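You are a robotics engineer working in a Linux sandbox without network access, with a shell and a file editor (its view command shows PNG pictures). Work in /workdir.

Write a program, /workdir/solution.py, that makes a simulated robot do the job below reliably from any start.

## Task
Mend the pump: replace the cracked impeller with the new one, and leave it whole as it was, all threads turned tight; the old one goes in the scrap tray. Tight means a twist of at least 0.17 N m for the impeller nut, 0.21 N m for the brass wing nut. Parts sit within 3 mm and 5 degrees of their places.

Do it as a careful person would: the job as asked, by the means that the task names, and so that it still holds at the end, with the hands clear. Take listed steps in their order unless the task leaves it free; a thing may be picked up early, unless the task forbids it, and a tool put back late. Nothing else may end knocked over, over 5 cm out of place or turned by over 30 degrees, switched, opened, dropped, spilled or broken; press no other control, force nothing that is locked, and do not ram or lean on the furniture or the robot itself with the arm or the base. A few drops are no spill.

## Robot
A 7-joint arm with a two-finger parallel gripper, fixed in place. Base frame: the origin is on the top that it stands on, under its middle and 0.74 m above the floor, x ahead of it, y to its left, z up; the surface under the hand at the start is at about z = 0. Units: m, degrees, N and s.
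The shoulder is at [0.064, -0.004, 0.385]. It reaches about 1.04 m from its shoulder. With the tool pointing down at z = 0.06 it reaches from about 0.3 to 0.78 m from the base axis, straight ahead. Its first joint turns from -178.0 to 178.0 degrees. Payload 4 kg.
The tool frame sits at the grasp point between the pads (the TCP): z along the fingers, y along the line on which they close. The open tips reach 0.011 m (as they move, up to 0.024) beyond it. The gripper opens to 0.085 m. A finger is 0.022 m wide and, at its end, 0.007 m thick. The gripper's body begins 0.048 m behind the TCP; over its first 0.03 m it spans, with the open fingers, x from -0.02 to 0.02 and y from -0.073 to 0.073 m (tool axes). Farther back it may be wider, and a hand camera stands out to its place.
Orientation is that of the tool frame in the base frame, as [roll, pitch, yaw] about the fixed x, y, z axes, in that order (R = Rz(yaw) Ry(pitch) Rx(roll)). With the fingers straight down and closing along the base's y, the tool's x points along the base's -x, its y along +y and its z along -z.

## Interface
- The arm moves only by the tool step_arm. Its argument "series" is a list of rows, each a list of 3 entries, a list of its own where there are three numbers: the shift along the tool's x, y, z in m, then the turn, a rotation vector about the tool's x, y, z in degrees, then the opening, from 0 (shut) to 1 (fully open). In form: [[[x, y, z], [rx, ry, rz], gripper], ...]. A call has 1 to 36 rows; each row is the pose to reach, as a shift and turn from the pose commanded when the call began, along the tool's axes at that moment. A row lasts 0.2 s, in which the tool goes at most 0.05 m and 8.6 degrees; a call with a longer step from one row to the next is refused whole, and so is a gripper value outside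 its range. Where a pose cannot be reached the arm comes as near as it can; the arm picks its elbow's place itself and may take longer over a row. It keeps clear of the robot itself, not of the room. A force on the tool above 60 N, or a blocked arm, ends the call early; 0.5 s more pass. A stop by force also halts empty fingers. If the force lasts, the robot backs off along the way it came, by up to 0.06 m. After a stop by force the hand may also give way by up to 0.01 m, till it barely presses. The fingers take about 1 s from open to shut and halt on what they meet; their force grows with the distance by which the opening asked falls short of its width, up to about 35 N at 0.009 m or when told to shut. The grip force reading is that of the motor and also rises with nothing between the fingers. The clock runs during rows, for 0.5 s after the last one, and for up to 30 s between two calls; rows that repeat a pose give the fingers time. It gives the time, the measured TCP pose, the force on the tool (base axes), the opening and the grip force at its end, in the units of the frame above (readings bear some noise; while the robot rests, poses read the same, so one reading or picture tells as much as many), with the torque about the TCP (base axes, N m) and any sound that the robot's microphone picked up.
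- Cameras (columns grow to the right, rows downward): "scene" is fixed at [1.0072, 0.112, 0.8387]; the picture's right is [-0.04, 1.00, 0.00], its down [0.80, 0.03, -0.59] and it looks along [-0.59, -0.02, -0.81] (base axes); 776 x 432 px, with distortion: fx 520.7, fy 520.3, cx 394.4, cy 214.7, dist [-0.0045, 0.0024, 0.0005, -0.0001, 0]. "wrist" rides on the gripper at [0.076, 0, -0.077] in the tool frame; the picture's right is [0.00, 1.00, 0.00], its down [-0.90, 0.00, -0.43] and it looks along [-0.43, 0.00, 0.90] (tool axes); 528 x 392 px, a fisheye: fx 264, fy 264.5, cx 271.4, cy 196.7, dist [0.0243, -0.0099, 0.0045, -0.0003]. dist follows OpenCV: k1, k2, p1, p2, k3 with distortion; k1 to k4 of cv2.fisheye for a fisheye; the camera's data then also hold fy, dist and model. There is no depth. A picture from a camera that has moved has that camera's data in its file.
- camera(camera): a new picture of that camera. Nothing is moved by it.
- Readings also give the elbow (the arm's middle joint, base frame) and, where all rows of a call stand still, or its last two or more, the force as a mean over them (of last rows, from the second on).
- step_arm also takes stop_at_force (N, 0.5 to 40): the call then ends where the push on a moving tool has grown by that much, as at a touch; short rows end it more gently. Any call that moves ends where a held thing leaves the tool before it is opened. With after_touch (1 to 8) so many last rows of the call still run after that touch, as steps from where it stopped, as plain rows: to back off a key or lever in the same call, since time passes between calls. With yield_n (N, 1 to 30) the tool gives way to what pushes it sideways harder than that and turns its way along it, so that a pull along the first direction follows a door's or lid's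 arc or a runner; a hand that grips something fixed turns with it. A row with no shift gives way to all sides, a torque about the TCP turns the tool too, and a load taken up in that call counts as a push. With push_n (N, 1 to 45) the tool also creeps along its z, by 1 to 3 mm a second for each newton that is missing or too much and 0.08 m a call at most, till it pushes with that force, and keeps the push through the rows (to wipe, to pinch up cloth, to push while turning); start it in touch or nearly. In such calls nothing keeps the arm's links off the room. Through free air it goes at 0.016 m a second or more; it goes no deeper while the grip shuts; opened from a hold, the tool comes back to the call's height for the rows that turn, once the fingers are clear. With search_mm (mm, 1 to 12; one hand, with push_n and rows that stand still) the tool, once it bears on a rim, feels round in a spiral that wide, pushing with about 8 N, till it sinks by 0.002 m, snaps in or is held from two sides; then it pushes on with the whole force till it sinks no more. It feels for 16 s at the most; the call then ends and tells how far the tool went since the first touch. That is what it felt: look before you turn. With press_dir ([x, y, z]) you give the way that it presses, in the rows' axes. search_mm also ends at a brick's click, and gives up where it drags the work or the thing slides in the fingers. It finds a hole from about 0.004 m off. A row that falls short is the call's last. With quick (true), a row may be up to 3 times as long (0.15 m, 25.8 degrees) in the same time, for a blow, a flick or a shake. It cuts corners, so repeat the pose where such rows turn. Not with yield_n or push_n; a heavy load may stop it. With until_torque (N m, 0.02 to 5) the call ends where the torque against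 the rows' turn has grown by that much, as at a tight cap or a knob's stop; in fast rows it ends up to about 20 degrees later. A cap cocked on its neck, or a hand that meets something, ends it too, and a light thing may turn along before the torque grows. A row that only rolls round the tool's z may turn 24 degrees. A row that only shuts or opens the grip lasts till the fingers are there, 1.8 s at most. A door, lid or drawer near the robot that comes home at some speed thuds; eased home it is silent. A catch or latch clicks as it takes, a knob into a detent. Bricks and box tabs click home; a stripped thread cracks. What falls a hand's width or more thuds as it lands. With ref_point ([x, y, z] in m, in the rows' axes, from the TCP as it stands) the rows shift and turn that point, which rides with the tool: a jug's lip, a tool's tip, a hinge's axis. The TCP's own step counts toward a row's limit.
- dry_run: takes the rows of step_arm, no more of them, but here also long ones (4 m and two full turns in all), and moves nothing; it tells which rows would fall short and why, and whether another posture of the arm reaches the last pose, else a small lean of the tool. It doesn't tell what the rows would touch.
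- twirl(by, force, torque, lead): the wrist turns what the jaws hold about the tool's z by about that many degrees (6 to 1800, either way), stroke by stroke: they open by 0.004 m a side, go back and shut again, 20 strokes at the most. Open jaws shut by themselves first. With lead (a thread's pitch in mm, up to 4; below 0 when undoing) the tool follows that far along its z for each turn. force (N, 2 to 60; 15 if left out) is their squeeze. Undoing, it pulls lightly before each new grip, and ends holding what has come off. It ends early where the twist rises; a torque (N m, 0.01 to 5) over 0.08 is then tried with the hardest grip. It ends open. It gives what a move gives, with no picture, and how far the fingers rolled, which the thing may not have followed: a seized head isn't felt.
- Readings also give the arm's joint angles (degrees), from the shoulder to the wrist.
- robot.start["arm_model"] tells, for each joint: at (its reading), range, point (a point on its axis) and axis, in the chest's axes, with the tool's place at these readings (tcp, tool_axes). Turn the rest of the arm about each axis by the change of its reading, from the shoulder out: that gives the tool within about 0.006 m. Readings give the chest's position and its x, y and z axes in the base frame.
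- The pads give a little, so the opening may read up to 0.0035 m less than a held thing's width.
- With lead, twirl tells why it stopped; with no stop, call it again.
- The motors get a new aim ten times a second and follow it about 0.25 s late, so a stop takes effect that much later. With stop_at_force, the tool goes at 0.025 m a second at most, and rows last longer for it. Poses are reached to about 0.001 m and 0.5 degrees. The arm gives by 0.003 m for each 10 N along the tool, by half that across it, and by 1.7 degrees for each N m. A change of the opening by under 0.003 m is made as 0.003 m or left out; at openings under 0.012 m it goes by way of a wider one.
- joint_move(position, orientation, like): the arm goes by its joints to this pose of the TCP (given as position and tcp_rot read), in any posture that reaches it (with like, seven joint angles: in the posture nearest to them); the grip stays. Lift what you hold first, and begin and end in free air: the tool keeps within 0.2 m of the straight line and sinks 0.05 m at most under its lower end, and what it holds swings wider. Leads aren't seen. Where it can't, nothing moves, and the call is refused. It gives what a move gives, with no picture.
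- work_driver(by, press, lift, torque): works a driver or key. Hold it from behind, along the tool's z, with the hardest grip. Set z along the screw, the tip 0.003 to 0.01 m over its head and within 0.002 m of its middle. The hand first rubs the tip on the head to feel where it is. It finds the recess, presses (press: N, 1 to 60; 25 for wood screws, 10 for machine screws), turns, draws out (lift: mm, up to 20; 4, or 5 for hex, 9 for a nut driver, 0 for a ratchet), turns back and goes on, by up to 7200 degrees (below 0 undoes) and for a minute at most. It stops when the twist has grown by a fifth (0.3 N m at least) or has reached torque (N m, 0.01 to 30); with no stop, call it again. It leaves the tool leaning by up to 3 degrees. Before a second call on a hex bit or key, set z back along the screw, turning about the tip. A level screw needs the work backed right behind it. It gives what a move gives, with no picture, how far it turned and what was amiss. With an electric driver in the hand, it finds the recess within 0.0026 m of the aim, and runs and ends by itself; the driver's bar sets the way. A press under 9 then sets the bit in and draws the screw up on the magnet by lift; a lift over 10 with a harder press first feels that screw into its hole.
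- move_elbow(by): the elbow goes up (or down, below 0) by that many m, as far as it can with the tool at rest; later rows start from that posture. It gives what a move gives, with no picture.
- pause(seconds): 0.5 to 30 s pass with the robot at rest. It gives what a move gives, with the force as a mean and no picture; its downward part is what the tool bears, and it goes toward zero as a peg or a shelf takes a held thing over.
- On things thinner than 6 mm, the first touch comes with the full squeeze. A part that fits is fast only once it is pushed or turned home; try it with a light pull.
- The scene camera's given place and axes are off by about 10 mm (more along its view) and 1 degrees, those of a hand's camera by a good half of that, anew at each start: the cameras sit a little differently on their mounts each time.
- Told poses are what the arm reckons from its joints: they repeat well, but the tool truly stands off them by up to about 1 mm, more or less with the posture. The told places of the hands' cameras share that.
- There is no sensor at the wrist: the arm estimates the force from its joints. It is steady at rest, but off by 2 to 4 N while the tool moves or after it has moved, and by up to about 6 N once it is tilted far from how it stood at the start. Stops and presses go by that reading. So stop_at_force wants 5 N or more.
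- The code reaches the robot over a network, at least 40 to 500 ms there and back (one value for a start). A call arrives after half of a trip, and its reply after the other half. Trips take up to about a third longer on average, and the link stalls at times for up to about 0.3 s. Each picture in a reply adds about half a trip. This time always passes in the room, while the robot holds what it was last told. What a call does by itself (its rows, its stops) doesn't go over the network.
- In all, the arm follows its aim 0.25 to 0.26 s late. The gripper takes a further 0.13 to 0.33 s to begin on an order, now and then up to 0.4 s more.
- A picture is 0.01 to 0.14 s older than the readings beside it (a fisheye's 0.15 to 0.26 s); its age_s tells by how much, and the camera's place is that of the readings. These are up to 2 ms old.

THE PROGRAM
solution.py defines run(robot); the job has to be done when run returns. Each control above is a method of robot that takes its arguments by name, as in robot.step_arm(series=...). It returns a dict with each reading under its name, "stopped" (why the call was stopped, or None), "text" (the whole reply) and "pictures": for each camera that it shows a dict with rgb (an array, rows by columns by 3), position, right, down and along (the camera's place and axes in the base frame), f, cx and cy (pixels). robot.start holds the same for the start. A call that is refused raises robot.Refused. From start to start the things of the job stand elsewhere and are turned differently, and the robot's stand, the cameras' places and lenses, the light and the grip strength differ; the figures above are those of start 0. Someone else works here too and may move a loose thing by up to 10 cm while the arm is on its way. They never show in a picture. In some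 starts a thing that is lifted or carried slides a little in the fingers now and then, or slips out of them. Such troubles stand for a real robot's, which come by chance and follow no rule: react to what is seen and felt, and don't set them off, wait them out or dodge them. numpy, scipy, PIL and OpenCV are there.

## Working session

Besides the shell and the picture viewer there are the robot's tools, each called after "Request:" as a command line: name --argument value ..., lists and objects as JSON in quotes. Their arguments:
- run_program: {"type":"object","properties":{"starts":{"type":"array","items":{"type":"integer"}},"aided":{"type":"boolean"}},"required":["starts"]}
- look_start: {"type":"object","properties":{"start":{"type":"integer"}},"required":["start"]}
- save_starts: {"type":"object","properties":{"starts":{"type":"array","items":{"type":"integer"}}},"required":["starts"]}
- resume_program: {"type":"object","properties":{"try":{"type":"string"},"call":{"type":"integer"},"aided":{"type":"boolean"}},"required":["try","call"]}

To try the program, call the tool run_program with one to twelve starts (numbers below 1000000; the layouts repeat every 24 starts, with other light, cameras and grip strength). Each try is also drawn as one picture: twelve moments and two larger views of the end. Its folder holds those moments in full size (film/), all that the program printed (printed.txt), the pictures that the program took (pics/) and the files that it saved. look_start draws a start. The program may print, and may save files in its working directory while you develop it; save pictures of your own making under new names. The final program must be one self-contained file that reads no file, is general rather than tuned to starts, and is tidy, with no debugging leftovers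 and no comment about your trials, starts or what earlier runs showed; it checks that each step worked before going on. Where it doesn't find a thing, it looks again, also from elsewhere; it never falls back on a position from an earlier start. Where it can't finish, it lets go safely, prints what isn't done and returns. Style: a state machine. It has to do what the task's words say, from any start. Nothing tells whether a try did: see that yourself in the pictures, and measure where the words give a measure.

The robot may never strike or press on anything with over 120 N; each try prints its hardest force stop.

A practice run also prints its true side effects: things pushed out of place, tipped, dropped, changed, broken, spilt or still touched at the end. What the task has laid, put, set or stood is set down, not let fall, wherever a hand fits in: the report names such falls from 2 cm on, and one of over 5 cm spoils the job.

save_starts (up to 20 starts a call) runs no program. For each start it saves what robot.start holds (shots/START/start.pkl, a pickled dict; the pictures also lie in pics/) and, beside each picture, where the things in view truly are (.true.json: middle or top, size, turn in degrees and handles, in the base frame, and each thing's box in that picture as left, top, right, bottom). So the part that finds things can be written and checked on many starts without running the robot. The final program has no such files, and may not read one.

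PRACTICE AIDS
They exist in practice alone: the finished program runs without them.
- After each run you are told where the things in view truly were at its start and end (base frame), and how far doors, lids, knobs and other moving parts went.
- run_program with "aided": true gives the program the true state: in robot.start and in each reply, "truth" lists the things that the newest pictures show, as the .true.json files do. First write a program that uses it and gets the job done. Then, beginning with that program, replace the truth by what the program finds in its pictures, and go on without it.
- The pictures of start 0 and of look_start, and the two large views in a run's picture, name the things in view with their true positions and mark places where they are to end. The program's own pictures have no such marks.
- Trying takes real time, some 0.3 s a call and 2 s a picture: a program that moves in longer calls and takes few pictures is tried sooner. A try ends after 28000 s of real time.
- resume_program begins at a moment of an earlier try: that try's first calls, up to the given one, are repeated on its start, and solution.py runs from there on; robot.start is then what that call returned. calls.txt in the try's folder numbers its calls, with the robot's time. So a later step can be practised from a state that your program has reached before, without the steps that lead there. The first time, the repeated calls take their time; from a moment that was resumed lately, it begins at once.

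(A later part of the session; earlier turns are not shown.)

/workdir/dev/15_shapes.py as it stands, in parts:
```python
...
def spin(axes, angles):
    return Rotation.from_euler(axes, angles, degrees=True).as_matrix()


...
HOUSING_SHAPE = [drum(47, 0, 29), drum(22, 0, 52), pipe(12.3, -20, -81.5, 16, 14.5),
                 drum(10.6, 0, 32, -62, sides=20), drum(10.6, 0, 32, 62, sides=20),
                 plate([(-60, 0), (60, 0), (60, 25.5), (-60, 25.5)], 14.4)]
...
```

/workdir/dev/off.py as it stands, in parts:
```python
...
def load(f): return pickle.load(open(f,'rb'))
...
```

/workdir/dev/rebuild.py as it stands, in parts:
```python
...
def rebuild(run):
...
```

Request:
run_program --starts '[150,151,152,153,154,155,156,157,158,159,160,161]' --aided true

```text
start 150: the program ran to its end; ended at 1903 s after 586 calls; force stops 0; side effects: none; picture: runs/028_start150/film.png
truly, at the start (base frame, m): impeller middle [0.455, -0.136, 0.013], turned 37.0 degrees; pump housing middle [0.551, 0.142, 0.104], turned 45.0 degrees; impeller nut middle [0.539, 0.154, 0.116], turned 45.0 degrees; brass wing nut middle [0.495, 0.11, 0.12], turned 45.0 degrees; brass wing nut middle [0.583, 0.198, 0.12], turned 45.0 degrees; scrap tray inside top [0.712, 0.334, 0.004], turned 41.0 degrees; pump motor middle [0.533, 0.16, 0.061], turned 45.0 degrees; drain pump leaflet middle [0.316, 0.376, 0.133], turned 44.0 degrees
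truly, at the end (base frame, m): pump housing middle [0.552, 0.142, 0.104], turned 45.0 degrees; impeller nut middle [0.539, 0.154, 0.116], turned -125.0 degrees; brass wing nut middle [0.495, 0.11, 0.12], turned -54.0 degrees; brass wing nut middle [0.583, 0.198, 0.12], turned -54.0 degrees; cracked impeller middle [0.715, 0.335, 0.017], turned 57.0 degrees; scrap tray inside top [0.712, 0.334, 0.004], turned 41.0 degrees; pump motor middle [0.533, 0.16, 0.061], turned 45.0 degrees; drain pump leaflet middle [0.316, 0.376, 0.133], turned 44.0 degrees; scrap tray middle [0.712, 0.334, 0.016], turned 41.0 degrees
The pump is mended and tight; the cracked impeller is in the scrap tray.

start 151: the program ran to its end; ended at 1912 s after 565 calls; force stops 0; side effects: none; picture: runs/028_start151/film.png
truly, at the start (base frame, m): impeller middle [0.428, -0.069, 0.013], turned -74.0 degrees; pump housing middle [0.551, 0.142, 0.104], turned 45.0 degrees; impeller nut middle [0.539, 0.154, 0.116], turned 45.0 degrees; brass wing nut middle [0.495, 0.11, 0.12], turned 45.0 degrees; brass wing nut middle [0.583, 0.198, 0.12], turned 45.0 degrees; scrap tray inside top [0.712, 0.334, 0.004], turned 41.0 degrees; drain pump leaflet middle [0.358, 0.353, 0.133], turned 64.0 degrees
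truly, at the end (base frame, m): impeller middle [0.539, 0.155, 0.096], turned -135.0 degrees; pump housing middle [0.551, 0.143, 0.104], turned 45.0 degrees; impeller nut middle [0.539, 0.154, 0.116], turned 173.0 degrees; brass wing nut middle [0.495, 0.111, 0.12], turned 119.0 degrees; brass wing nut middle [0.583, 0.198, 0.12], turned -57.0 degrees; cracked impeller middle [0.714, 0.335, 0.017], turned 117.0 degrees; scrap tray inside top [0.712, 0.334, 0.004], turned 41.0 degrees; pump motor middle [0.533, 0.16, 0.061], turned 45.0 degrees; drain pump leaflet middle [0.358, 0.353, 0.133], turned 64.0 degrees; scrap tray middle [0.712, 0.334, 0.016], turned 41.0 degrees
The pump is mended and tight; the cracked impeller is in the scrap tray.

start 152: the program ran to its end; ended at 1905 s after 602 calls; force stops 0; side effects: none; picture: runs/028_start152/film.png
truly, at the start (base frame, m): impeller middle [0.14, -0.22, 0.013], turned 28.0 degrees; pump housing middle [0.49, -0.289, 0.104], turned 0.0 degrees; impeller nut middle [0.49, -0.272, 0.116], turned 0.0 degrees; brass wing nut middle [0.428, -0.272, 0.12], turned 0.0 degrees; brass wing nut middle [0.552, -0.272, 0.12], turned 0.0 degrees; scrap tray inside top [0.74, -0.267, 0.004], turned -4.0 degrees; drain pump leaflet middle [0.588, 0.045, 0.133], turned -5.0 degrees
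truly, at the end (base frame, m): pump housing middle [0.49, -0.29, 0.104], turned 0.0 degrees; impeller nut middle [0.49, -0.272, 0.116], turned 146.0 degrees; brass wing nut middle [0.428, -0.272, 0.12], turned -118.0 degrees; brass wing nut middle [0.552, -0.272, 0.12], turned -104.0 degrees; cracked impeller middle [0.742, -0.267, 0.017], turned 9.0 degrees; scrap tray inside top [0.74, -0.267, 0.004], turned -4.0 degrees; pump motor middle [0.49, -0.264, 0.061], turned 0.0 degrees; scrap tray middle [0.74, -0.267, 0.016], turned -4.0 degrees; drain pump leaflet middle [0.588, 0.045, 0.133], turned -5.0 degrees
The pump is mended and tight; the cracked impeller is in the scrap tray.

start 153: the program ran to its end; ended at 1709 s after 628 calls; force stops 0; side effects: none; picture: runs/028_start153/film.png
truly, at the start (base frame, m): impeller middle [0.416, 0.327, 0.013], turned -69.0 degrees; pump housing middle [0.289, 0.39, 0.104], turned 90.0 degrees; impeller nut middle [0.272, 0.39, 0.116], turned 90.0 degrees; brass wing nut middle [0.272, 0.328, 0.12], turned 90.0 degrees; brass wing nut middle [0.272, 0.452, 0.12], turned 90.0 degrees; scrap tray inside top [0.293, 0.549, 0.004], turned -3.0 degrees; pump motor middle [0.264, 0.39, 0.061], turned 90.0 degrees; scrap tray middle [0.293, 0.549, 0.016], turned -3.0 degrees; drain pump leaflet middle [-0.026, 0.465, 0.133], turned 94.0 degrees
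truly, at the end (base frame, m): impeller middle [0.273, 0.39, 0.096], turned -31.0 degrees; pump housing middle [0.171, 0.209, 0.026], turned 177.0 degrees; impeller nut middle [0.272, 0.39, 0.116], turned 48.0 degrees; brass wing nut middle [0.273, 0.229, 0.01], turned -129.0 degrees; brass wing nut middle [0.425, 0.459, 0.01], turned 52.0 degrees; cracked impeller middle [0.293, 0.551, 0.017], turned 97.0 degrees; scrap tray inside top [0.293, 0.549, 0.004], turned -3.0 degrees; pump motor middle [0.264, 0.39, 0.061], turned 90.0 degrees; drain pump leaflet middle [-0.026, 0.465, 0.133], turned 94.0 degrees
Not done: build the housing, build the wing nut, build the wing nut

start 154: the program ran to its end; ended at 1303 s after 477 calls; force stops 0; side effects: none; picture: runs/028_start154/film.png
truly, at the start (base frame, m): impeller middle [0.357, -0.112, 0.013], turned -14.0 degrees; pump housing middle [0.49, -0.089, 0.104], turned 0.0 degrees; impeller nut middle [0.49, -0.072, 0.116], turned 0.0 degrees; brass wing nut middle [0.428, -0.072, 0.12], turned 0.0 degrees; brass wing nut middle [0.552, -0.072, 0.12], turned 0.0 degrees; scrap tray inside top [0.74, -0.067, 0.004], turned -4.0 degrees; drain pump leaflet middle [0.361, 0.295, 0.133], turned -8.0 degrees
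truly, at the end (base frame, m): impeller middle [0.491, -0.072, 0.097], turned 60.0 degrees; pump housing middle [0.538, -0.271, 0.026], turned -62.0 degrees; impeller nut middle [0.581, 0.097, 0.012], turned -79.0 degrees; brass wing nut middle [0.419, -0.204, 0.01], turned 83.0 degrees; brass wing nut middle [0.6, -0.161, 0.01], turned 103.0 degrees; cracked impeller middle [0.741, -0.067, 0.017], turned 144.0 degrees; scrap tray inside top [0.74, -0.067, 0.004], turned -4.0 degrees; pump motor middle [0.49, -0.064, 0.061], turned 0.0 degrees; drain pump leaflet middle [0.361, 0.295, 0.133], turned -8.0 degrees; scrap tray middle [0.74, -0.067, 0.016], turned -4.0 degrees
Not done: build the impeller nut, build the housing, build the wing nut, build the wing nut

start 155: the program ran to its end; ended at 2608 s after 979 calls; force stops 0; side effects: none; picture: runs/028_start155/film.png
truly, at the start (base frame, m): impeller middle [0.335, 0.332, 0.013], turned 126.0 degrees; pump housing middle [0.289, 0.49, 0.104], turned 90.0 degrees; impeller nut middle [0.272, 0.49, 0.116], turned 90.0 degrees; brass wing nut middle [0.272, 0.428, 0.12], turned 90.0 degrees; brass wing nut middle [0.272, 0.552, 0.12], turned 90.0 degrees; scrap tray inside top [0.267, 0.74, 0.004], turned 86.0 degrees; pump motor middle [0.264, 0.49, 0.061], turned 90.0 degrees
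truly, at the end (base frame, m): pump housing middle [0.279, 0.513, 0.104], turned 92.0 degrees; impeller nut middle [0.263, 0.512, 0.116], turned 101.0 degrees; brass wing nut middle [0.265, 0.45, 0.12], turned 164.0 degrees; brass wing nut middle [0.26, 0.574, 0.12], turned 176.0 degrees; cracked impeller middle [0.269, 0.745, 0.017], turned -136.0 degrees; scrap tray inside top [0.267, 0.742, 0.004], turned 85.0 degrees; pump motor middle [0.255, 0.511, 0.061], turned 92.0 degrees; scrap tray middle [0.267, 0.742, 0.016], turned 85.0 degrees; drain pump leaflet middle [-0.056, 0.463, 0.133], turned 106.0 degrees
The pump is mended and tight; the cracked impeller is in the scrap tray.

start 156: the program ran to its end; ended at 741 s after 232 calls; force stops 0; side effects: none; picture: runs/028_start156/film.png
truly, at the start (base frame, m): impeller middle [0.395, 0.276, 0.013], turned -121.0 degrees; pump housing middle [0.339, 0.49, 0.104], turned 90.0 degrees; impeller nut middle [0.322, 0.49, 0.116], turned 90.0 degrees; brass wing nut middle [0.322, 0.428, 0.12], turned 90.0 degrees; brass wing nut middle [0.322, 0.552, 0.12], turned 90.0 degrees; scrap tray inside top [0.317, 0.74, 0.004], turned 86.0 degrees; pump motor middle [0.314, 0.49, 0.061], turned 90.0 degrees
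truly, at the end (base frame, m): impeller middle [0.395, 0.276, 0.013], turned -121.0 degrees; pump housing middle [0.316, 0.498, 0.104], turned 88.0 degrees; impeller nut middle [0.298, 0.499, 0.116], turned 88.0 degrees; brass wing nut middle [0.178, 0.377, 0.01], turned -136.0 degrees; brass wing nut middle [0.361, 0.56, 0.01], turned -115.0 degrees; scrap tray inside top [0.317, 0.74, 0.004], turned 86.0 degrees; pump motor middle [0.29, 0.5, 0.061], turned 88.0 degrees; scrap tray middle [0.317, 0.74, 0.016], turned 86.0 degrees; drain pump leaflet middle [0.032, 0.511, 0.133], turned 78.0 degrees
Not done: strip the wing nut, strip the housing, strip the impeller nut, scrap the cracked impeller, build the new impeller, build the impeller nut, build the housing, build the wing nut, build the wing nut

start 157: the program ran to its end; ended at 1632 s after 560 calls; force stops 0; side effects: none; picture: runs/028_start157/film.png
truly, at the start (base frame, m): impeller middle [0.533, -0.053, 0.013], turned 16.0 degrees; pump housing middle [0.551, 0.142, 0.104], turned 45.0 degrees; brass wing nut middle [0.495, 0.11, 0.12], turned 45.0 degrees; brass wing nut middle [0.583, 0.198, 0.12], turned 45.0 degrees; scrap tray inside top [0.712, 0.334, 0.004], turned 41.0 degrees; drain pump leaflet middle [0.287, 0.323, 0.133], turned 56.0 degrees
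truly, at the end (base frame, m): pump housing middle [0.55, 0.142, 0.104], turned 45.0 degrees; impeller nut middle [0.538, 0.154, 0.116], turned 28.0 degrees; brass wing nut middle [0.494, 0.111, 0.12], turned -60.0 degrees; brass wing nut middle [0.582, 0.198, 0.12], turned -60.0 degrees; cracked impeller middle [0.713, 0.336, 0.017], turned 118.0 degrees; scrap tray inside top [0.712, 0.334, 0.004], turned 41.0 degrees; pump motor middle [0.532, 0.16, 0.061], turned 45.0 degrees; drain pump leaflet middle [0.287, 0.323, 0.133], turned 56.0 degrees; scrap tray middle [0.712, 0.334, 0.016], turned 41.0 degrees
The pump is mended and tight; the cracked impeller is in the scrap tray.

start 158: the program ran to its end; ended at 1420 s after 468 calls; force stops 0; side effects: none; picture: runs/028_start158/film.png
truly, at the start (base frame, m): impeller middle [0.44, 0.432, 0.013], turned -152.0 degrees; pump housing middle [0.339, 0.49, 0.104], turned 90.0 degrees; impeller nut middle [0.322, 0.49, 0.116], turned 90.0 degrees; brass wing nut middle [0.322, 0.428, 0.12], turned 90.0 degrees; brass wing nut middle [0.322, 0.552, 0.12], turned 90.0 degrees; scrap tray inside top [0.317, 0.74, 0.004], turned 86.0 degrees; pump motor middle [0.314, 0.49, 0.061], turned 90.0 degrees
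truly, at the end (base frame, m): impeller middle [0.44, 0.432, 0.013], turned -152.0 degrees; pump housing middle [0.159, 0.48, 0.061], turned -86.0 degrees; impeller nut middle [0.322, 0.49, 0.116], turned 90.0 degrees; brass wing nut middle [0.35, 0.324, 0.01], turned 163.0 degrees; brass wing nut middle [0.232, 0.599, 0.01], turned -76.0 degrees; cracked impeller middle [0.322, 0.49, 0.097], turned 90.0 degrees; scrap tray inside top [0.317, 0.74, 0.004], turned 86.0 degrees; pump motor middle [0.314, 0.49, 0.061], turned 90.0 degrees
Not done: strip the housing, strip the impeller nut, scrap the cracked impeller, build the new impeller, build the impeller nut, build the housing, build the wing nut, build the wing nut

start 159: the program ran to its end; ended at 1706 s after 581 calls; force stops 0; side effects: none; picture: runs/028_start159/film.png
truly, at the start (base frame, m): impeller middle [0.375, 0.239, 0.013], turned 48.0 degrees; pump housing middle [0.339, 0.49, 0.104], turned 90.0 degrees; impeller nut middle [0.322, 0.49, 0.116], turned 90.0 degrees; brass wing nut middle [0.322, 0.428, 0.12], turned 90.0 degrees; brass wing nut middle [0.322, 0.552, 0.12], turned 90.0 degrees; scrap tray inside top [0.317, 0.74, 0.004], turned 86.0 degrees; pump motor middle [0.314, 0.49, 0.061], turned 90.0 degrees
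truly, at the end (base frame, m): pump housing middle [0.34, 0.491, 0.104], turned 90.0 degrees; impeller nut middle [0.322, 0.49, 0.116], turned -93.0 degrees; brass wing nut middle [0.323, 0.428, 0.12], turned -26.0 degrees; brass wing nut middle [0.322, 0.552, 0.12], turned 163.0 degrees; cracked impeller middle [0.32, 0.746, 0.017], turned 101.0 degrees; scrap tray inside top [0.317, 0.74, 0.004], turned 86.0 degrees; pump motor middle [0.314, 0.49, 0.061], turned 91.0 degrees; drain pump leaflet middle [-0.002, 0.457, 0.133], turned 73.0 degrees; scrap tray middle [0.317, 0.74, 0.016], turned 86.0 degrees
The pump is mended and tight; the cracked impeller is in the scrap tray.

start 160: the program ran to its end; ended at 2601 s after 929 calls; force stops 0; side effects: none; picture: runs/028_start160/film.png
truly, at the start (base frame, m): impeller middle [0.312, 0.223, 0.013], turned 92.0 degrees; pump housing middle [0.49, 0.111, 0.104], turned 0.0 degrees; impeller nut middle [0.49, 0.128, 0.116], turned 0.0 degrees; brass wing nut middle [0.428, 0.128, 0.12], turned 0.0 degrees; brass wing nut middle [0.552, 0.128, 0.12], turned 0.0 degrees; scrap tray inside top [0.74, 0.133, 0.004], turned -4.0 degrees; pump motor middle [0.49, 0.136, 0.061], turned 0.0 degrees; drain pump leaflet middle [0.571, 0.405, 0.133], turned -3.0 degrees; scrap tray middle [0.74, 0.133, 0.016], turned -4.0 degrees
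truly, at the end (base frame, m): pump housing middle [0.49, 0.111, 0.104], turned 0.0 degrees; impeller nut middle [0.489, 0.127, 0.116], turned -8.0 degrees; brass wing nut middle [0.427, 0.128, 0.12], turned -63.0 degrees; brass wing nut middle [0.551, 0.127, 0.12], turned -67.0 degrees; cracked impeller middle [0.741, 0.133, 0.017], turned -19.0 degrees; scrap tray inside top [0.74, 0.133, 0.004], turned -4.0 degrees; pump motor middle [0.49, 0.135, 0.061], turned 0.0 degrees; drain pump leaflet middle [0.572, 0.406, 0.133], turned -3.0 degrees; scrap tray middle [0.74, 0.133, 0.016], turned -4.0 degrees
The pump is mended and tight; the cracked impeller is in the scrap tray.

start 161: the program ran to its end; ended at 2523 s after 903 calls; force stops 0; side effects: none; picture: runs/028_start161/film.png
truly, at the start (base frame, m): impeller middle [0.754, 0.035, 0.013], turned -89.0 degrees; pump housing middle [0.551, 0.142, 0.104], turned 45.0 degrees; impeller nut middle [0.539, 0.154, 0.116], turned 45.0 degrees; brass wing nut middle [0.495, 0.11, 0.12], turned 45.0 degrees; brass wing nut middle [0.583, 0.198, 0.12], turned 45.0 degrees; scrap tray inside top [0.712, 0.334, 0.004], turned 41.0 degrees; drain pump leaflet middle [0.31, 0.328, 0.133], turned 65.0 degrees; pump motor middle [0.533, 0.16, 0.061], turned 45.0 degrees
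truly, at the end (base frame, m): pump housing middle [0.551, 0.143, 0.104], turned 44.0 degrees; impeller nut middle [0.539, 0.154, 0.116], turned -66.0 degrees; brass wing nut middle [0.495, 0.111, 0.12], turned 113.0 degrees; brass wing nut middle [0.583, 0.198, 0.12], turned 113.0 degrees; cracked impeller middle [0.713, 0.334, 0.017], turned 117.0 degrees; scrap tray inside top [0.712, 0.334, 0.004], turned 41.0 degrees; pump motor middle [0.533, 0.16, 0.061], turned 45.0 degrees; drain pump leaflet middle [0.31, 0.328, 0.133], turned 65.0 degrees; scrap tray middle [0.712, 0.334, 0.016], turned 41.0 degrees
The pump is mended and tight; the cracked impeller is in the scrap tray.
```

```bash
cd /workdir; python3 dev/brief.py runs/028_start15{3,4,5,6,8} runs/028_start160
```

```text
start153 | | 
  DROP wing nut 0.0609 #17:t122 #19:t122 R60>-45/31 . | 
  DROP housing 0.0414 #33:t90/z60 #35:t90/z60 R-30>60/44 . | 
  DROP nut 0.0638 #45:t0(BAD 3mm t27) #47:t180(BAD 2mm t27) R-15>60/24 . | 
  DROP cracked impeller 0.0703 . | !the move ended early: the held thing left the tool 999.6 #83:t180 #85:t180 R60>-30/24 #87:t90 R60>-30/24 . !the fingers missed the impeller nut 1164.3 . | 
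  DROP housing 0.0293 #111:t180 #113:t180 R-15>15/25 !the arm does not reach there 1416.3 #115:t180 #117:t180 R30>0/25 !the arm does not reach there 1454.2 #119:t180 #121:t180 SHOVE #123:t180 R45>0/25 !the arm does not reach there 1521.6 #125:t180 #127:t180 R-30>0/25 !the arm does not reach there 1557.3 #129:t180 #131:t180 R15>-15/25 !the arm does not reach there 1594.1 #133:t180 #135:t180 !the fingers cannot get at the housing 1616.9 #137:t180 #139:t180 !the fingers cannot get at the housing 1634.6 #141:t180 #143:t180 !the fingers cannot get at the housing 1651.9 #145:t180 #147:t180 !the fingers cannot get at the housing 1669.7 #149:t180 #151:t180 !the fingers cannot get at the housing 1687.8 #153:t180 #155:t180 !the fingers cannot get at the housing 1705.4
start154 | 
  DROP wing nut 0.0617 #13:t90 #15:t90 SHOVE #17:t90 R-15>60/29 . | 
  DROP wing nut 0.0619 . R-15>-15/31 . | 
  DROP housing 0.0597 #43:t180 #45:t180 R-30>0/25 #47:t180 R0>-30/25 #49:t180 R-45>90/25 . | 
  DROP cracked impeller 0.0642 #65:t42/z70(BAD 22mm t7) #69:t0/z92 R0>0/23 . | 
  DROP nut 0.0734 #93:t0(BAD 1mm t180) #95:t180 R60>-30/24 !the arm does not reach there 1282.4 !the arm does not reach there 1286.8 !the arm does not reach there 1290.2 !the arm does not reach there 1292.0 !the arm does not reach there 1293.7 !the arm does not reach there 1296.1
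start155 | 
  DROP wing nut 0.0623 #13:t90 #15:t90 PUMPSHOVE #21:t90 SHOVE #25:t90 R0>60/29 . | 
  DROP wing nut 0.073 #35:t122 #37:t122 SHOVE #39:t90 R-30>0/19 #41:t90 R0>60/29 !the wing nut slipped out of the fingers 642.5 . | 
  DROP housing 0.0437 #55:t180 #57:t180 R15>-15/25 #59:t180 R-15>15/25 #61:t180 R-45>90/25 . | 
  DROP nut 0.0437 #73:t90q0.47 #75:t90 R0>60/24 . | 
  DROP cracked impeller 0.0935 #89:t141 #91:t141 SHOVE #93:t141 SHOVE #97:t141 SHOVE #99:t141 R0>0/56 #101:t141 R-30>60/56 . | 
  DROP new impeller 0.0649 . | 
  DROP nut 0.0531 #133:t180 #137:t180 R-15>60/24 #139:t90 R-30>60/24 . | 
  DROP housing 0.0876 #153:t180 #155:t180 R-45>90/25 . | 
  DROP wing nut 0.062 #173:t90 #175:t90 R0>0/19 #177:t90 R0>60/29 . |
start156 | 
  DROP wing nut 0.0619 #13:t90 #15:t90 R-15>0/19 #17:t90 R0>60/29 !the fingers missed the wing nut 306.7 #19:t90 #21:t90 R-15>-15/29 !the fingers missed the wing nut 344.0 #23:t0q0.49 . | 
  DROP wing nut 0.0623 . PUMPSHOVE . !the fingers cannot get at the wing nut 628.5 . !the fingers cannot get at the wing nut 649.2 . !the fingers cannot get at the wing nut 670.5 . !the fingers cannot get at the wing nut 691.5 . !the fingers cannot get at the wing nut 711.8 . !the fingers cannot get at the wing nut 732.1
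start158 | 
  DROP wing nut 0.0619 #13:t90 #15:t90 R0>60/29 !the fingers missed the wing nut 235.8 . | | 
  DROP housing 0.0707 !the housing is nowhere to be seen 630.0 !the housing is nowhere to be seen 788.3 !the housing is nowhere to be seen 946.0 !the housing is nowhere to be seen 1100.1 !the housing is nowhere to be seen 1257.7 !the housing is nowhere to be seen 1414.0
start160 | 
  DROP wing nut 0.062 . SHOVE . SHOVE . R-15>-15/4 . | 
  DROP wing nut 0.0624 . R0>0/31 . | 
  DROP housing 0.102 . | 
  DROP nut 0.0327 #59:t90 #61:t90(BAD 4mm t90) R30>-45/24 . | 
  DROP new impeller 0.0207 #81:t141 #83:t141 R0>0/56 #85:t141 R45>-45/56 . | 
  DROP nut 0.0297 #97:t24/z86q0.48 #99:t24/z86 R0>-15/24 . | 
  DROP housing 0.0934 . | 
  DROP wing nut 0.062 #125:t90 #127:t90 R-15>0/19 #129:t90 R0>60/29 !the move ended early: the held thing left the tool 1689.1 #131:t122 #133:t122 R0>30/31 #135:t90 R0>60/29 . !the move ended early: the held thing left the tool 1877.4 . R-30>-30/4 !the fingers missed the wing nut 1924.2 . R30>30/4 !the fingers missed the wing nut 1967.2 . R15>15/31 . | 
  DROP wing nut 0.062 #169:t180(BAD 4mm t44) #173:t180(BAD 3mm t44) SHOVE #175:t90 R-15>60/29 . |
```

```bash
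cd /workdir; grep -n -A60 'STAGED impeller nut' runs/028_start154/log.txt | tail -62 | cut -c1-330; echo; tail -22 runs/028_start154/trace.txt | cut -c1-230
```

```text
132:STAGED impeller nut at r 0.0734
133-   !! 1176.9 heard: thud
134-TROUBLE build staged drop 4 1176.9
135-== recover impeller nut 1176.9
136-  pump 0.5513 [ 0.2272 -0.2485] 0.323
137-  on pump [0.01, -0.04]
138-  look impeller nut [ 0.4903 -0.0714] 0.0 0.008
139-  grasp impeller nut [ 0.4901 -0.0712  0.1362] -35.4353
140-  look impeller nut [0.5003 0.1186] 0.8874 0.0
141-  found#93 impeller nut [0.5627 0.1541 0.0075] tilt 0 q0.89  ERR [ 1.  1. -1.] yaw 3 truetilt 180
142-  look impeller nut [0.5627 0.1541] 0.9098 0.0
143-  found#95 impeller nut [0.5626 0.1542 0.0075] tilt 180 q1.03  ERR [ 1.  1. -0.] yaw 3 truetilt 180
144-  righting 180.0 [127.5, 60.0, 0.046, 0.024, -30.0] [0.5711 0.1432 0.0223]
145-  grasp impeller nut [0.5719 0.1427 0.0225] 111.8353
146-  down -0.0008 [0.5949 0.1014 0.0269] -0.0
147-   !! 1281.4 out of reach, approached as far as the arm can: row 5 (row 5: joint 6 at its end (1 is at the shoulder); short by 0.007 m and 0.0 degrees)
148-TROUBLE recover the arm does not reach there 1282.4
149-== recover impeller nut 1282.4
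150-   !! 1285.9 out of reach, approached as far as the arm can: row 1 (row 1: joint 6 at its end (1 is at the shoulder); short by 0.012 m and 0.0 degrees)
151-TROUBLE recover the arm does not reach there 1286.8
152-== recover impeller nut 1286.8
153-   !! 1289.3 out of reach, approached as far as the arm can: row 1 (row 1: joint 6 at its end (1 is at the shoulder); short by 0.014 m and 0.0 degrees)
154-TROUBLE recover the arm does not reach there 1290.2
155-== recover impeller nut 1290.2
156-   !! 1291.0 out of reach, approached as far as the arm can: row 1 (row 1: joint 6 at its end (1 is at the shoulder); short by 0.01 m and 0.0 degrees)
157-TROUBLE recover the arm does not reach there 1292.0
158-== recover impeller nut 1292.0
159-   !! 1292.8 out of reach, approached as far as the arm can: row 1 (row 1: joint 6 at its end (1 is at the shoulder); short by 0.011 m and 0.0 degrees)
160-TROUBLE recover the arm does not reach there 1293.7
161-== recover impeller nut 1293.7
162-   !! 1294.5 out of reach, approached as far as the arm can: row 1 (row 1: joint 6 at its end (1 is at the shoulder); short by 0.012 m and 0.0 degrees)
163-TROUBLE recover the arm does not reach there 1296.1
164-== give_up impeller nut 1296.1
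165-   !! 1299.2 out of reach, approached as far as the arm can: row 1 (row 1: joint 6 at its end (1 is at the shoulder); short by 0.014 m and 0.0 degrees)
166-   !! 1301.0 out of reach, approached as far as the arm can: row 2 (row 2: joint 6 at its end (1 is at the shoulder); short by 0.009 m and 0.0 degrees)

1277.1 [0.5944, 0.1015, 0.026] [-180.0, 30.0, 10.6] [-2.5, -1.3, -0.5] [-0.06, -0.08, 0.1] 0.0455 0.0 [12.8, 83.0, 9.0, 33.8, -8.3, 93.6, 2.9] 
1279.8 [0.5951, 0.1017, 0.2108] [-180.0, 29.9, 10.6] [-2.8, -0.8, -1.3] [-0.09, -0.25, -0.02] 0.0455 0.0 [12.7, 68.1, 8.7, 33.3, -6.8, 108.8, 2.8] 
1281.4 [0.5947, 0.1015, 0.2951] [-180.0, 28.5, 10.5] [-2.4, -0.9, 0.0] [-0.07, -0.2, 0.07] 0.0455 0.0 [11.3, 63.7, 3.5, 26.9, -2.7, 117.9, 0.9] 
1282.4 [0.5945, 0.1018, 0.2458] [-180.0, 29.8, 10.9] [-2.8, -0.5, -0.7] [-0.15, -0.23, 0.16] 0.0455 0.0 [11.5, 66.4, 3.4, 30.6, -2.6, 112.8, 1.3] 
1283.8 [0.5946, 0.1017, 0.2467] [180.0, 29.7, 10.9] [-2.9, -0.1, -1.1] [-0.22, -0.11, 0.14] 0.0655 0.1 [11.5, 66.3, 3.4, 30.6, -2.6, 112.9, 1.3] 
1285.1 [0.5945, 0.1016, 0.2968] [179.9, 28.2, 10.9] [-3.0, 0.3, 0.0] [-0.17, -0.4, 0.06] 0.0655 0.0 [11.4, 63.2, 3.4, 27.6, -2.5, 117.4, 1.2] 
1285.9 [0.5946, 0.1016, 0.2968] [179.9, 28.2, 10.8] [-2.9, 0.0, 0.0] [-0.17, -0.35, 0.06] 0.0655 0.1 [11.4, 63.3, 3.4, 27.4, -2.5, 117.5, 1.2] 
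1286.8 [0.5933, 0.1015, 0.2954] [179.9, 28.3, 10.9] [-2.9, 0.3, 0.1] [-0.04, -0.32, 0.14] 0.0655 0.0 [11.1, 63.1, 1.8, 28.2, -1.2, 117.0, 0.7] 
1288.4 [0.5933, 0.1016, 0.2953] [179.9, 28.3, 10.9] [-2.7, 0.3, 0.0] [-0.02, -0.3, 0.13] 0.0853 0.0 [11.1, 63.1, 1.8, 28.2, -1.2, 117.0, 0.7] 
1289.3 [0.5931, 0.1015, 0.2985] [180.0, 28.3, 10.9] [-2.5, 0.1, -0.3] [-0.25, -0.18, 0.13] 0.0853 0.0 [11.1, 63.0, 1.8, 27.7, -1.3, 117.5, 0.7] 
1290.2 [0.5923, 0.1006, 0.295] [179.9, 28.3, 10.8] [-2.4, 0.3, 0.0] [-0.1, -0.16, 0.06] 0.0853 0.0 [11.1, 62.8, 1.8, 28.9, -1.2, 116.6, 0.8] 
1291.0 [0.5936, 0.1007, 0.2977] [180.0, 28.3, 10.9] [-2.1, 0.7, 0.8] [-0.18, -0.21, 0.09] 0.0853 0.1 [11.7, 63.1, 5.0, 27.7, -3.6, 117.6, 1.7] 
1292.0 [0.5913, 0.1013, 0.2948] [180.0, 28.9, 10.9] [-3.2, 1.1, 0.7] [-0.2, -0.34, 0.22] 0.0853 0.0 [10.8, 63.4, 0.6, 27.9, -0.4, 117.6, 0.4] 
1292.8 [0.5921, 0.1005, 0.2964] [-179.6, 28.6, 11.1] [-2.9, 0.8, 0.4] [-0.23, -0.22, 0.13] 0.0853 0.0 [11.5, 63.1, 4.7, 28.1, -3.7, 117.5, 1.8] 
1293.7 [0.591, 0.1012, 0.2959] [-180.0, 29.0, 10.9] [-2.7, 1.2, 0.7] [-0.18, -0.39, 0.18] 0.0853 0.0 [11.7, 63.3, 4.7, 27.9, -3.5, 117.8, 1.5] 
1294.5 [0.5911, 0.1013, 0.2962] [-180.0, 29.0, 10.9] [-2.7, 1.2, 0.7] [-0.17, -0.39, 0.19] 0.0853 0.0 [11.7, 63.3, 4.7, 27.9, -3.5, 117.9, 1.6] 
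1296.1 [0.5904, 0.1008, 0.2954] [-180.0, 29.0, 10.9] [-2.8, 1.0, 0.9] [-0.14, -0.33, 0.21] 0.0853 0.1 [10.8, 63.1, 0.7, 28.5, -0.4, 117.4, 0.4] 
1297.5 [0.5908, 0.1011, 0.2957] [-180.0, 29.0, 10.9] [-2.5, 0.6, 0.7] [-0.18, -0.29, 0.15] 0.0605 0.1 [10.8, 63.3, 0.7, 28.1, -0.4, 117.6, 0.4] 
1299.2 [0.5893, 0.1009, 0.2978] [179.6, 28.6, 10.7] [-4.2, -0.3, 0.6] [-0.09, -0.47, 0.16] 0.0605 0.0 [11.0, 62.4, 0.8, 29.5, -0.2, 116.7, 0.2] 
1300.0 [0.5898, 0.101, 0.2962] [180.0, 29.0, 10.9] [-3.1, 0.0, -0.9] [-0.03, -0.24, 0.14] 0.0605 0.0 [11.5, 63.0, 3.5, 28.6, -2.5, 117.5, 1.2] 
1301.0 [0.5903, 0.1006, 0.3119] [179.9, 27.8, 10.8] [-3.3, -0.4, 0.1] [0.08, -0.36, 0.02] 0.0605 0.1 [11.4, 61.4, 3.4, 28.5, -2.4, 117.9, 1.2] 
1302.6 [0.5889, 0.1011, 0.2954] [-180.0, 29.3, 10.9] [-2.7, -0.5, 1.1] [0.05, -0.32, 0.06] 0.0605 0.1 [10.6, 63.2, -0.4, 28.4, 0.3, 117.6, 0.1] 
```

```bash
cd /workdir; grep -n -A90 'STAGED housing' runs/028_start153/log.txt | tail -80 | grep -v '  pump\|  look\|on pump' | cut -c1-400
```

```text
162-  found#111 housing [0.1638 0.2383 0.026 ] tilt 180 q0.87  ERR [-1.  1. -0.] yaw -1 truetilt 180
164-  found#113 housing [0.164  0.2383 0.026 ] tilt 180 q0.97  ERR [-1.  1.  0.] yaw -0 truetilt 180
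165-  righting 180.0 [85.532, -15.0, 0.047, 0.025, 15.0] [0.1444 0.1935 0.0554]
166-   !! 1415.1 out of reach, approached as far as the arm can: row 5 (row 5: the arm would meet the robot's body; short by 0.005 m and 0.0 degrees)
167-TROUBLE recover the arm does not reach there 1416.3
168-== recover housing 1416.3
170-  found#115 housing [0.1641 0.2385 0.026 ] tilt 180 q0.97  ERR [-1.  1.  0.] yaw -1 truetilt 180
172-  found#117 housing [0.164  0.2385 0.026 ] tilt 180 q0.97  ERR [-1.  1. -0.] yaw -0 truetilt 180
173-  righting 180.0 [-94.496, 30.0, 0.047, 0.025, 0.0] [0.1445 0.1951 0.0484]
174-   !! 1453.0 out of reach, approached as far as the arm can: row 5 (row 5: the arm would meet the robot's body; short by 0.012 m and 0.0 degrees)
175-TROUBLE recover the arm does not reach there 1454.2
176-== recover housing 1454.2
178-  found#119 housing [0.164  0.2384 0.026 ] tilt 180 q0.99  ERR [-1.  1. -0.] yaw -1 truetilt 180
180-  found#121 housing [0.164  0.2384 0.026 ] tilt 180 q0.97  ERR [-1.  1. -0.] yaw -1 truetilt 180
181-  shove 10.0 [0.1537 0.3213 0.0268] [0.1601 0.2848 0.0268] -153.7446 0.0
183-  found#123 housing [0.1706 0.2098 0.026 ] tilt 180 q0.97  ERR [-0.  1.  0.] yaw -0 truetilt 180
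184-  righting 180.0 [-93.073, 45.0, 0.047, 0.025, 0.0] [0.1521 0.1643 0.0506]
185-   !! 1520.5 out of reach, approached as far as the arm can: row 5 (row 5: the arm would meet the robot's body; short by 0.006 m and 0.0 degrees)
186-TROUBLE recover the arm does not reach there 1521.6
187-== recover housing 1521.6
189-  found#125 housing [0.1705 0.2098 0.026 ] tilt 180 q0.97  ERR [-0.  1. -0.] yaw -0 truetilt 180
191-  found#127 housing [0.1705 0.2099 0.026 ] tilt 180 q0.96  ERR [-0.  1. -0.] yaw 0 truetilt 180
192-  righting 180.0 [87.04, -30.0, 0.047, 0.025, 0.0] [0.1522 0.1661 0.0484]
193-   !! 1556.2 out of reach, approached as far as the arm can: row 5 (row 5: the arm would meet the robot's body; short by 0.005 m and 0.0 degrees)
194-TROUBLE recover the arm does not reach there 1557.3
195-== recover housing 1557.3
197-  found#129 housing [0.1705 0.2099 0.026 ] tilt 180 q0.98  ERR [-0.  1. -0.] yaw 0 truetilt 180
199-  found#131 housing [0.1706 0.2098 0.026 ] tilt 180 q0.97  ERR [-0.  1. -0.] yaw -0 truetilt 180
200-  righting 180.0 [-93.029, 15.0, 0.047, 0.025, -15.0] [0.1521 0.1645 0.0554]
201-   !! 1593.1 out of reach, approached as far as the arm can: row 6 (row 6: the arm would meet the robot's body; short by 0.016 m and 0.0 degrees)
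202-TROUBLE recover the arm does not reach there 1594.1
203-== recover housing 1594.1
205-  found#133 housing [0.1705 0.2099 0.026 ] tilt 180 q0.97  ERR [-0.  1.  0.] yaw -0 truetilt 180
207-  found#135 housing [0.1704 0.2098 0.026 ] tilt 180 q0.97  ERR [-1.  1.  0.] yaw 0 truetilt 180
208-TROUBLE recover the fingers cannot get at the housing 1616.9
209-== recover housing 1616.9
211-  found#137 housing [0.1705 0.2097 0.026 ] tilt 180 q0.97  ERR [-1.  1.  0.] yaw -0 truetilt 180
213-  found#139 housing [0.1706 0.2097 0.026 ] tilt 180 q0.96  ERR [-0.  1.  0.] yaw -0 truetilt 180
214-TROUBLE recover the fingers cannot get at the housing 1634.6
215-== recover housing 1634.6
217-  found#141 housing [0.1706 0.2098 0.026 ] tilt 180 q0.97  ERR [-0.  1.  0.] yaw -0 truetilt 180
219-  found#143 housing [0.1706 0.2099 0.026 ] tilt 180 q0.98  ERR [-0.  1. -0.] yaw -0 truetilt 180
220-TROUBLE recover the fingers cannot get at the housing 1651.9
221-== recover housing 1651.9
223-  found#145 housing [0.1707 0.2097 0.026 ] tilt 180 q0.96  ERR [-0.  1. -0.] yaw -0 truetilt 180
225-  found#147 housing [0.1708 0.2099 0.026 ] tilt 180 q0.98  ERR [-0.  1. -0.] yaw 0 truetilt 180
226-TROUBLE recover the fingers cannot get at the housing 1669.7
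227-== recover housing 1669.7
229-  found#149 housing [0.1706 0.2098 0.026 ] tilt 180 q0.98  ERR [-0.  1. -0.] yaw 0 truetilt 180
231-  found#151 housing [0.1705 0.2098 0.026 ] tilt 180 q0.97  ERR [-0.  1. -0.] yaw 0 truetilt 180
232-TROUBLE recover the fingers cannot get at the housing 1687.8
233-== recover housing 1687.8
235-  found#153 housing [0.1704 0.2098 0.026 ] tilt 180 q0.96  ERR [-1.  1. -0.] yaw -0 truetilt 180
237-  found#155 housing [0.1706 0.2099 0.026 ] tilt 180 q0.97  ERR [-0.  1. -0.] yaw -0 truetilt 180
238-TROUBLE recover the fingers cannot get at the housing 1705.4
239-== give_up housing 1705.4
```

```bash
cd /workdir; cat dev/t_near.py dev/rebuild.py; grep -n 'STAGED housing' -A30 runs/028_start158/log.txt | cut -c1-200; ls runs/028_start158 | head -80
```

```text
exec(open('/workdir/dev/rebuild.py').read())
import types
if os.path.exists('/tmp/rooms.pk'): ROOMS=load('/tmp/rooms.pk')
else:
    ROOMS=[]
    for d in sorted(glob.glob('/workdir/runs/02[57]_*')):
        if d.endswith(('132','156')): continue
        j=rebuild(d.split('/')[-1]); ROOMS.append((tuple(j.eye.pump),j.eye.room.cells,j.eye.room.walls,j.tray.pose and tuple(j.tray.pose)))
    pickle.dump(ROOMS,open('/tmp/rooms.pk','wb'))
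def world(k):
    pump,cells,walls,tray=ROOMS[k%len(ROOMS)]
    job=Job(R(load(sorted(glob.glob('/workdir/shots/*/start.pkl'))[0]))); eye=job.eye; eye.place_pump(Pose(*pump)); job.tray.pose=tray and Pose(*tray)
    room=Room.__new__(Room); room.hand,room.centre,room.cells,room.walls=job.hand,pump[1],cells,walls; room.shunned=np.zeros_like(walls); eye.room=room
    job.hand.pos=pump[1]; return job
def cases(N,seed=0,kind=WING):
    rng=np.random.default_rng(seed)
    for n in range(N):
        job=world(n); eye=job.eye; pump=eye.pump; side=rng.integers(2); part=job.wings[side]; part.fitted=False
        sol=eye.solids(but=[part])
        while True:
            turn,tip=kind.rests[rng.integers(len(kind.rests))]; rot=spin('z',rng.uniform(0,360))@spin('zx',[turn,tip])
            r=rng.uniform(0.06,0.08); c=pump.place+at(r*unit(yaw_of(pump)+180*(1-side)+rng.uniform(-50,50)),0)
            part.pose=Pose(rot,c-rot[:,2]*[1,1,0]*kind.height/2-UP*(np.vstack(kind.shape)@rot[2]).min())
            if distance(np.vstack(part.solids()),sol).min()>0.0005: break
        yield n,job,part
def solve(job,part):
    eye=job.eye; sol=eye.solids(but=[part]); keep=part.pose
    for it in range(4):
        if (tilt_of(part.pose)<1 and eye.room.plain_lift(part,sol)) or eye.room.righting_lift(part,sol)[1] is not None: part.pose=keep; return it
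        try: plan=eye.room.shove(part,sol)
        except Trouble: break
        if plan is None: break
        s,e=plan[:2]
        L=np.linalg.norm(e-s); part.pose=part.pose._replace(place=part.pose.place+(e-s)/L*{37:.025,67:.025,62:.05,92:.05,122:.08}[round(L*1000)])
    part.pose=keep; return -1
if __name__=='__main__':
  mode=sys.argv[1]; out=[]; t0=time.time()
  for n,job,part in cases(40):
    eye=job.eye; pump=eye.pump
    far=job.hand.reach(part.middle())>job.hand.reach(pump.place)
    r=solve(job,part); s='%d%s:%d'%(n,'F' if far else 'N',r)
    if r<0 and mode=='relax':
        def at_ease(self,rots,places):
            w=places-WRIST_LENGTH*rots[...,2]; return self.lean(w)==0
        job.hand.at_ease=types.MethodType(at_ease,job.hand); s+='>%d'%solve(job,part)
    if r<0 and mode=='pump':
        away=bearing_of(pump.place-part.middle())
        for a in (-80,80,-50,50):
            eye.place_pump(pump._replace(place=pump.place+at(.04*unit(away+a),0))); s+='>%d'%solve(job,part)
    out.append(s)
  print(mode,' '.join(out),'%.0fs'%(time.time()-t0))
# rebuilds the Eye of a logged run offline: job=rebuild('026_start132')
exec(open('/workdir/dev/off.py').read())
import re
def trace(*a): pass
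def log(*a): pass
def report(*a): pass
for f in ('20_hand','35_room','40_job'): exec(open(f'/workdir/dev/{f}.py').read())
class R:
    def __init__(s,o): s.start=o
def rebuild(run):
    d='/workdir/runs/'+run
    l=[x for x in open(d+'/log.txt') if x.startswith('survey')][-1]
    place=np.array(re.search(r'\[(.*?)\]',l).group(1).split(),float); yaw=float(l.split(']')[1].split()[0])
    fs=sorted(glob.glob(d+'/*_v.pkl'))
    o=load(sorted(glob.glob('/workdir/shots/*/start.pkl'))[0])
    job=Job(R(o)); eye=job.eye; eye.mount[:]=load(fs[7])['extra']
    views=[view(f,eye.mount) for f in fs[1:7]]
    eye.map_bench(upright(place,0,yaw),views)
    job.views=lambda *ns:[view(d+f'/{n:03d}_v.pkl',eye.mount) for n in ns]
    job.eye.pump_views=job.views(8,9); job.survey_views=views
    return job
40:STAGED housing at r 0.0707
41-TROUBLE strip staged drop 8 483.2
42-== recover housing 483.2
43-  look housing [0.2627 0.43  ] 0.101 0.0
44-  pump 0.5585 [0.053 0.078] -0.0003
45-  on pump [0.16, 0.01, 0.06]
46-  look housing [0.3231 0.4897] 0.1416 0.156
47-  grasp housing [0.3229 0.4892 0.1349] -1.9721
48-  look housing [0.1531 0.3997] 0.1205 0.0
49-  look housing [0.3331 0.2997] 0.0 0.0
50-  look housing [0.1531 0.5997] 0.1543 0.0
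51-  look housing [0.5131 0.4397] 0.0 0.0
52-  look housing [0.1531 0.1997] 0.0642 0.0
53-  look housing [0.3331 0.6797] 0.0 0.0
54-  look housing [0.5131 0.2197] 0.0 0.0
55-TROUBLE recover the housing is nowhere to be seen 630.0
56-== recover housing 630.0
57-  look housing [0.2627 0.43  ] 0.0975 0.0
58-  pump 0.571 [ 0.0221 -0.2611] -0.0091
59-  on pump [0.15, 0.06, 0.14]
60-  look housing [0.3231 0.4897] 0.2168 0.1514
61-  grasp housing [0.3231 0.4896 0.1344] -1.9721
62-  look housing [0.1531 0.3997] 0.1253 0.0
63-  look housing [0.3331 0.2997] 0.0 0.0
64-  look housing [0.1531 0.5997] 0.1595 0.0
65-  look housing [0.5131 0.4397] 0.0 0.0
66-  look housing [0.1531 0.1997] 0.063 0.0
67-  look housing [0.3331 0.6797] 0.0 0.0
68-  look housing [0.5131 0.2197] 0.0 0.0
69-TROUBLE recover the housing is nowhere to be seen 788.3
70-== recover housing 788.3
001_v.pkl
002_v.pkl
003_v.pkl
004_v.pkl
005_v.pkl
006_v.pkl
007_v.pkl
008_v.pkl
009_v.pkl
010_v.pkl
011_v.pkl
012_v.pkl
013_v.pkl
014_v.pkl
015_v.pkl
016_v.pkl
017_v.pkl
018_v.pkl
019_v.pkl
020_v.pkl
021_v.pkl
022_v.pkl
023_v.pkl
024_v.pkl
025_v.pkl
026_v.pkl
027_v.pkl
028_v.pkl
029_v.pkl
030_v.pkl
031_v.pkl
032_v.pkl
033_v.pkl
034_v.pkl
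035_v.pkl
036_v.pkl
037_v.pkl
038_v.pkl
039_v.pkl
040_v.pkl
041_v.pkl
042_v.pkl
043_v.pkl
044_v.pkl
045_v.pkl
046_v.pkl
047_v.pkl
048_v.pkl
049_v.pkl
050_v.pkl
051_v.pkl
052_v.pkl
053_v.pkl
054_v.pkl
055_v.pkl
056_v.pkl
057_v.pkl
058_v.pkl
059_v.pkl
060_v.pkl
061_v.pkl
062_v.pkl
063_v.pkl
064_v.pkl
065_v.pkl
066_v.pkl
067_v.pkl
068_v.pkl
069_v.pkl
070_v.pkl
071_v.pkl
072_v.pkl
073_v.pkl
074_v.pkl
075_v.pkl
076_v.pkl
077_v.pkl
078_v.pkl
079_v.pkl
080_v.pkl
```

View /workdir/runs/028_start158/film.png

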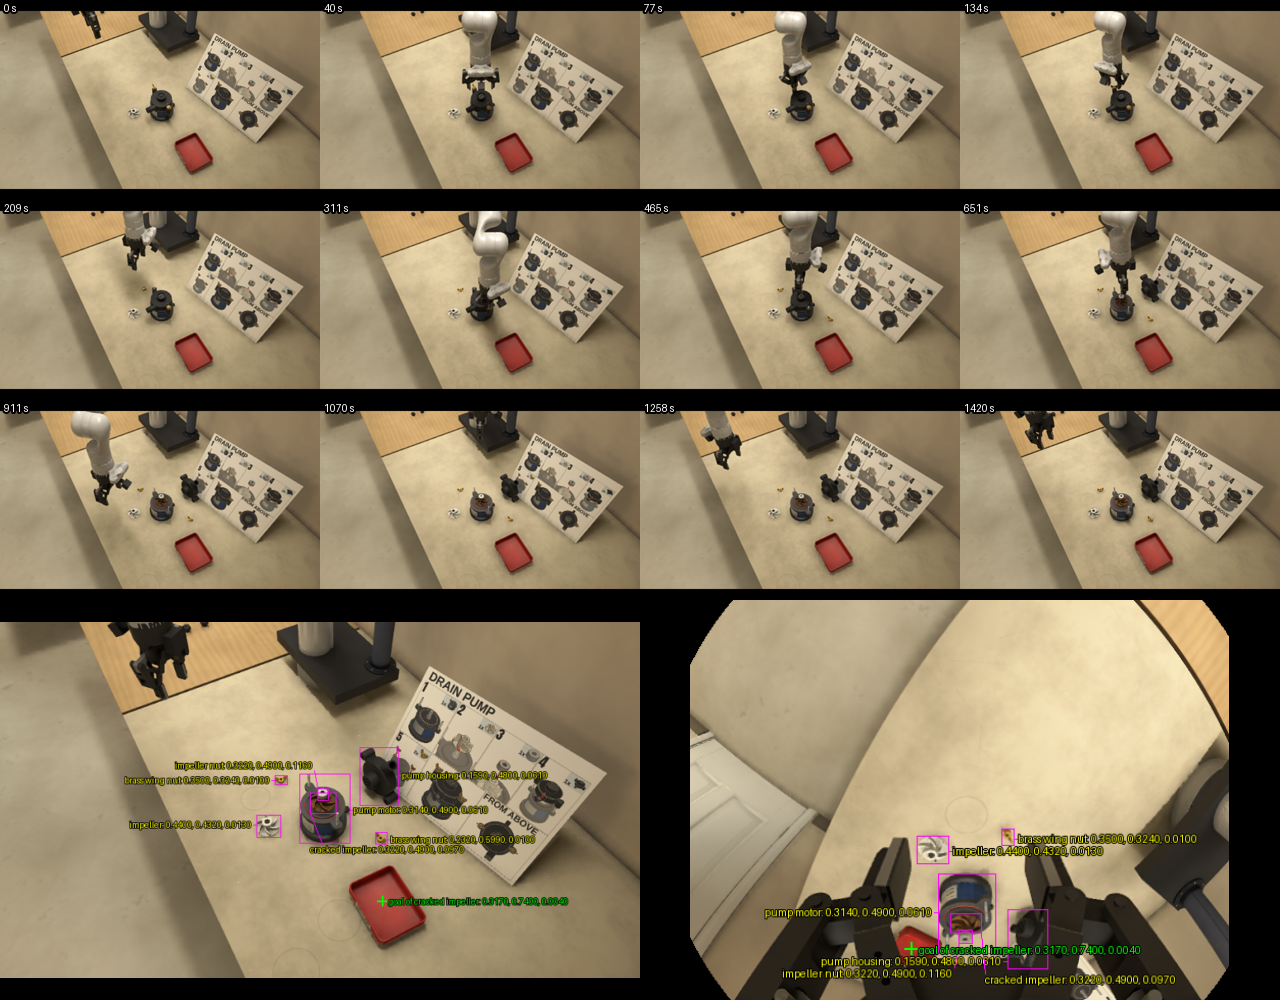

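```bash
cd /workdir; cat > /tmp/rests.py <<'E'
exec(open('/workdir/dev/rebuild.py').read())
P=np.vstack(HOUSING_SHAPE); h=ConvexHull(P)
eq=h.equations; 
import collections
G=collections.defaultdict(list)
for e,s in zip(eq,h.simplices): G[tuple(np.round(e[:3],2))].append((e,s))
for com in ([0,-0.004,0.02],[0.003,-0.012,0.02]):
  com=np.array(com); print(com)
  # roll downhill from random orientations
  rng=np.random.default_rng(0); D=Rotation.random(3000,random_state=0).apply([0,0,1.]); out=collections.Counter()
  for d in D:
    for s in [0.02]*150+[0.003]*60:
        v=P[np.argmax(P@d)]-com; g=v-(v@d)*d; d=d-s*g/np.linalg.norm(g); d/=np.linalg.norm(d)
    up=-d; tip=np.degrees(np.arccos(up[2])); turn=np.degrees(np.arctan2(up[0],up[1])) if 3<tip<177 else 0
    out[(int(round(turn/6)*6),int(round(tip/6)*6),round(float(((P-com)@d).max()),3))]+=1
  for k,v in out.most_common(16): print(k,v)
print(spin('zx',[39,144])[2], spin('zx',[-17,159])[2])
o=load(sorted(glob.glob('/workdir/runs/028_start158/*_v.pkl'))[-3])
for f in sorted(glob.glob('/workdir/runs/028_start158/*_v.pkl'))[30:34]:
    print([t for t in load(f)['truth'] if 'housing' in t['name']])
E
OMP_NUM_THREADS=1 python3 /tmp/rests.py
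```

```text
[ 0.    -0.004  0.02 ]
(0, 0, 0.02) 1047
(0, 180, 0.032) 700
(36, 144, 0.037) 228
(48, 90, 0.052) 130
(-150, 138, 0.041) 129
(150, 138, 0.041) 129
(144, 90, 0.05) 114
(-144, 90, 0.05) 110
(-60, 90, 0.063) 79
(174, 138, 0.041) 30
(156, 90, 0.051) 28
(168, 138, 0.041) 26
(-168, 90, 0.051) 23
(-174, 90, 0.051) 22
(174, 90, 0.051) 19
(-174, 138, 0.041) 17
[ 0.003 -0.012  0.02 ]
(0, 0, 0.02) 1054
(0, 180, 0.032) 654
(-24, 156, 0.033) 248
(36, 144, 0.034) 227
(-144, 90, 0.055) 160
(-12, 156, 0.033) 141
(48, 90, 0.048) 136
(-60, 90, 0.056) 95
(144, 90, 0.058) 55
(144, 90, 0.059) 47
(156, 90, 0.059) 19
(174, 90, 0.059) 12
(42, 96, 0.048) 10
(42, 102, 0.048) 10
(168, 90, 0.059) 10
(42, 72, 0.05) 9
[ 0.36990524  0.45679494 -0.80901699] [-0.10477665  0.34270897 -0.93358043]
[{'name': 'pump housing', 'centre': [0.159, 0.48, 0.061], 'size': [0.145, 0.128, 0.052], 'yaw': -86.0, 'tilt': 90, 'foot_top_z': [-0.034, 0.156]}]
[{'name': 'pump housing', 'centre': [0.159, 0.48, 0.061], 'size': [0.145, 0.128, 0.052], 'yaw': -86.0, 'tilt': 90, 'foot_top_z': [-0.034, 0.156]}]
[{'name': 'pump housing', 'centre': [0.159, 0.48, 0.061], 'size': [0.145, 0.128, 0.052], 'yaw': -86.0, 'tilt': 90, 'foot_top_z': [-0.034, 0.156]}]
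[{'name': 'pump housing', 'centre': [0.159, 0.48, 0.061], 'size': [0.145, 0.128, 0.052], 'yaw': -86.0, 'tilt': 90, 'foot_top_z': [-0.034, 0.156]}]
```

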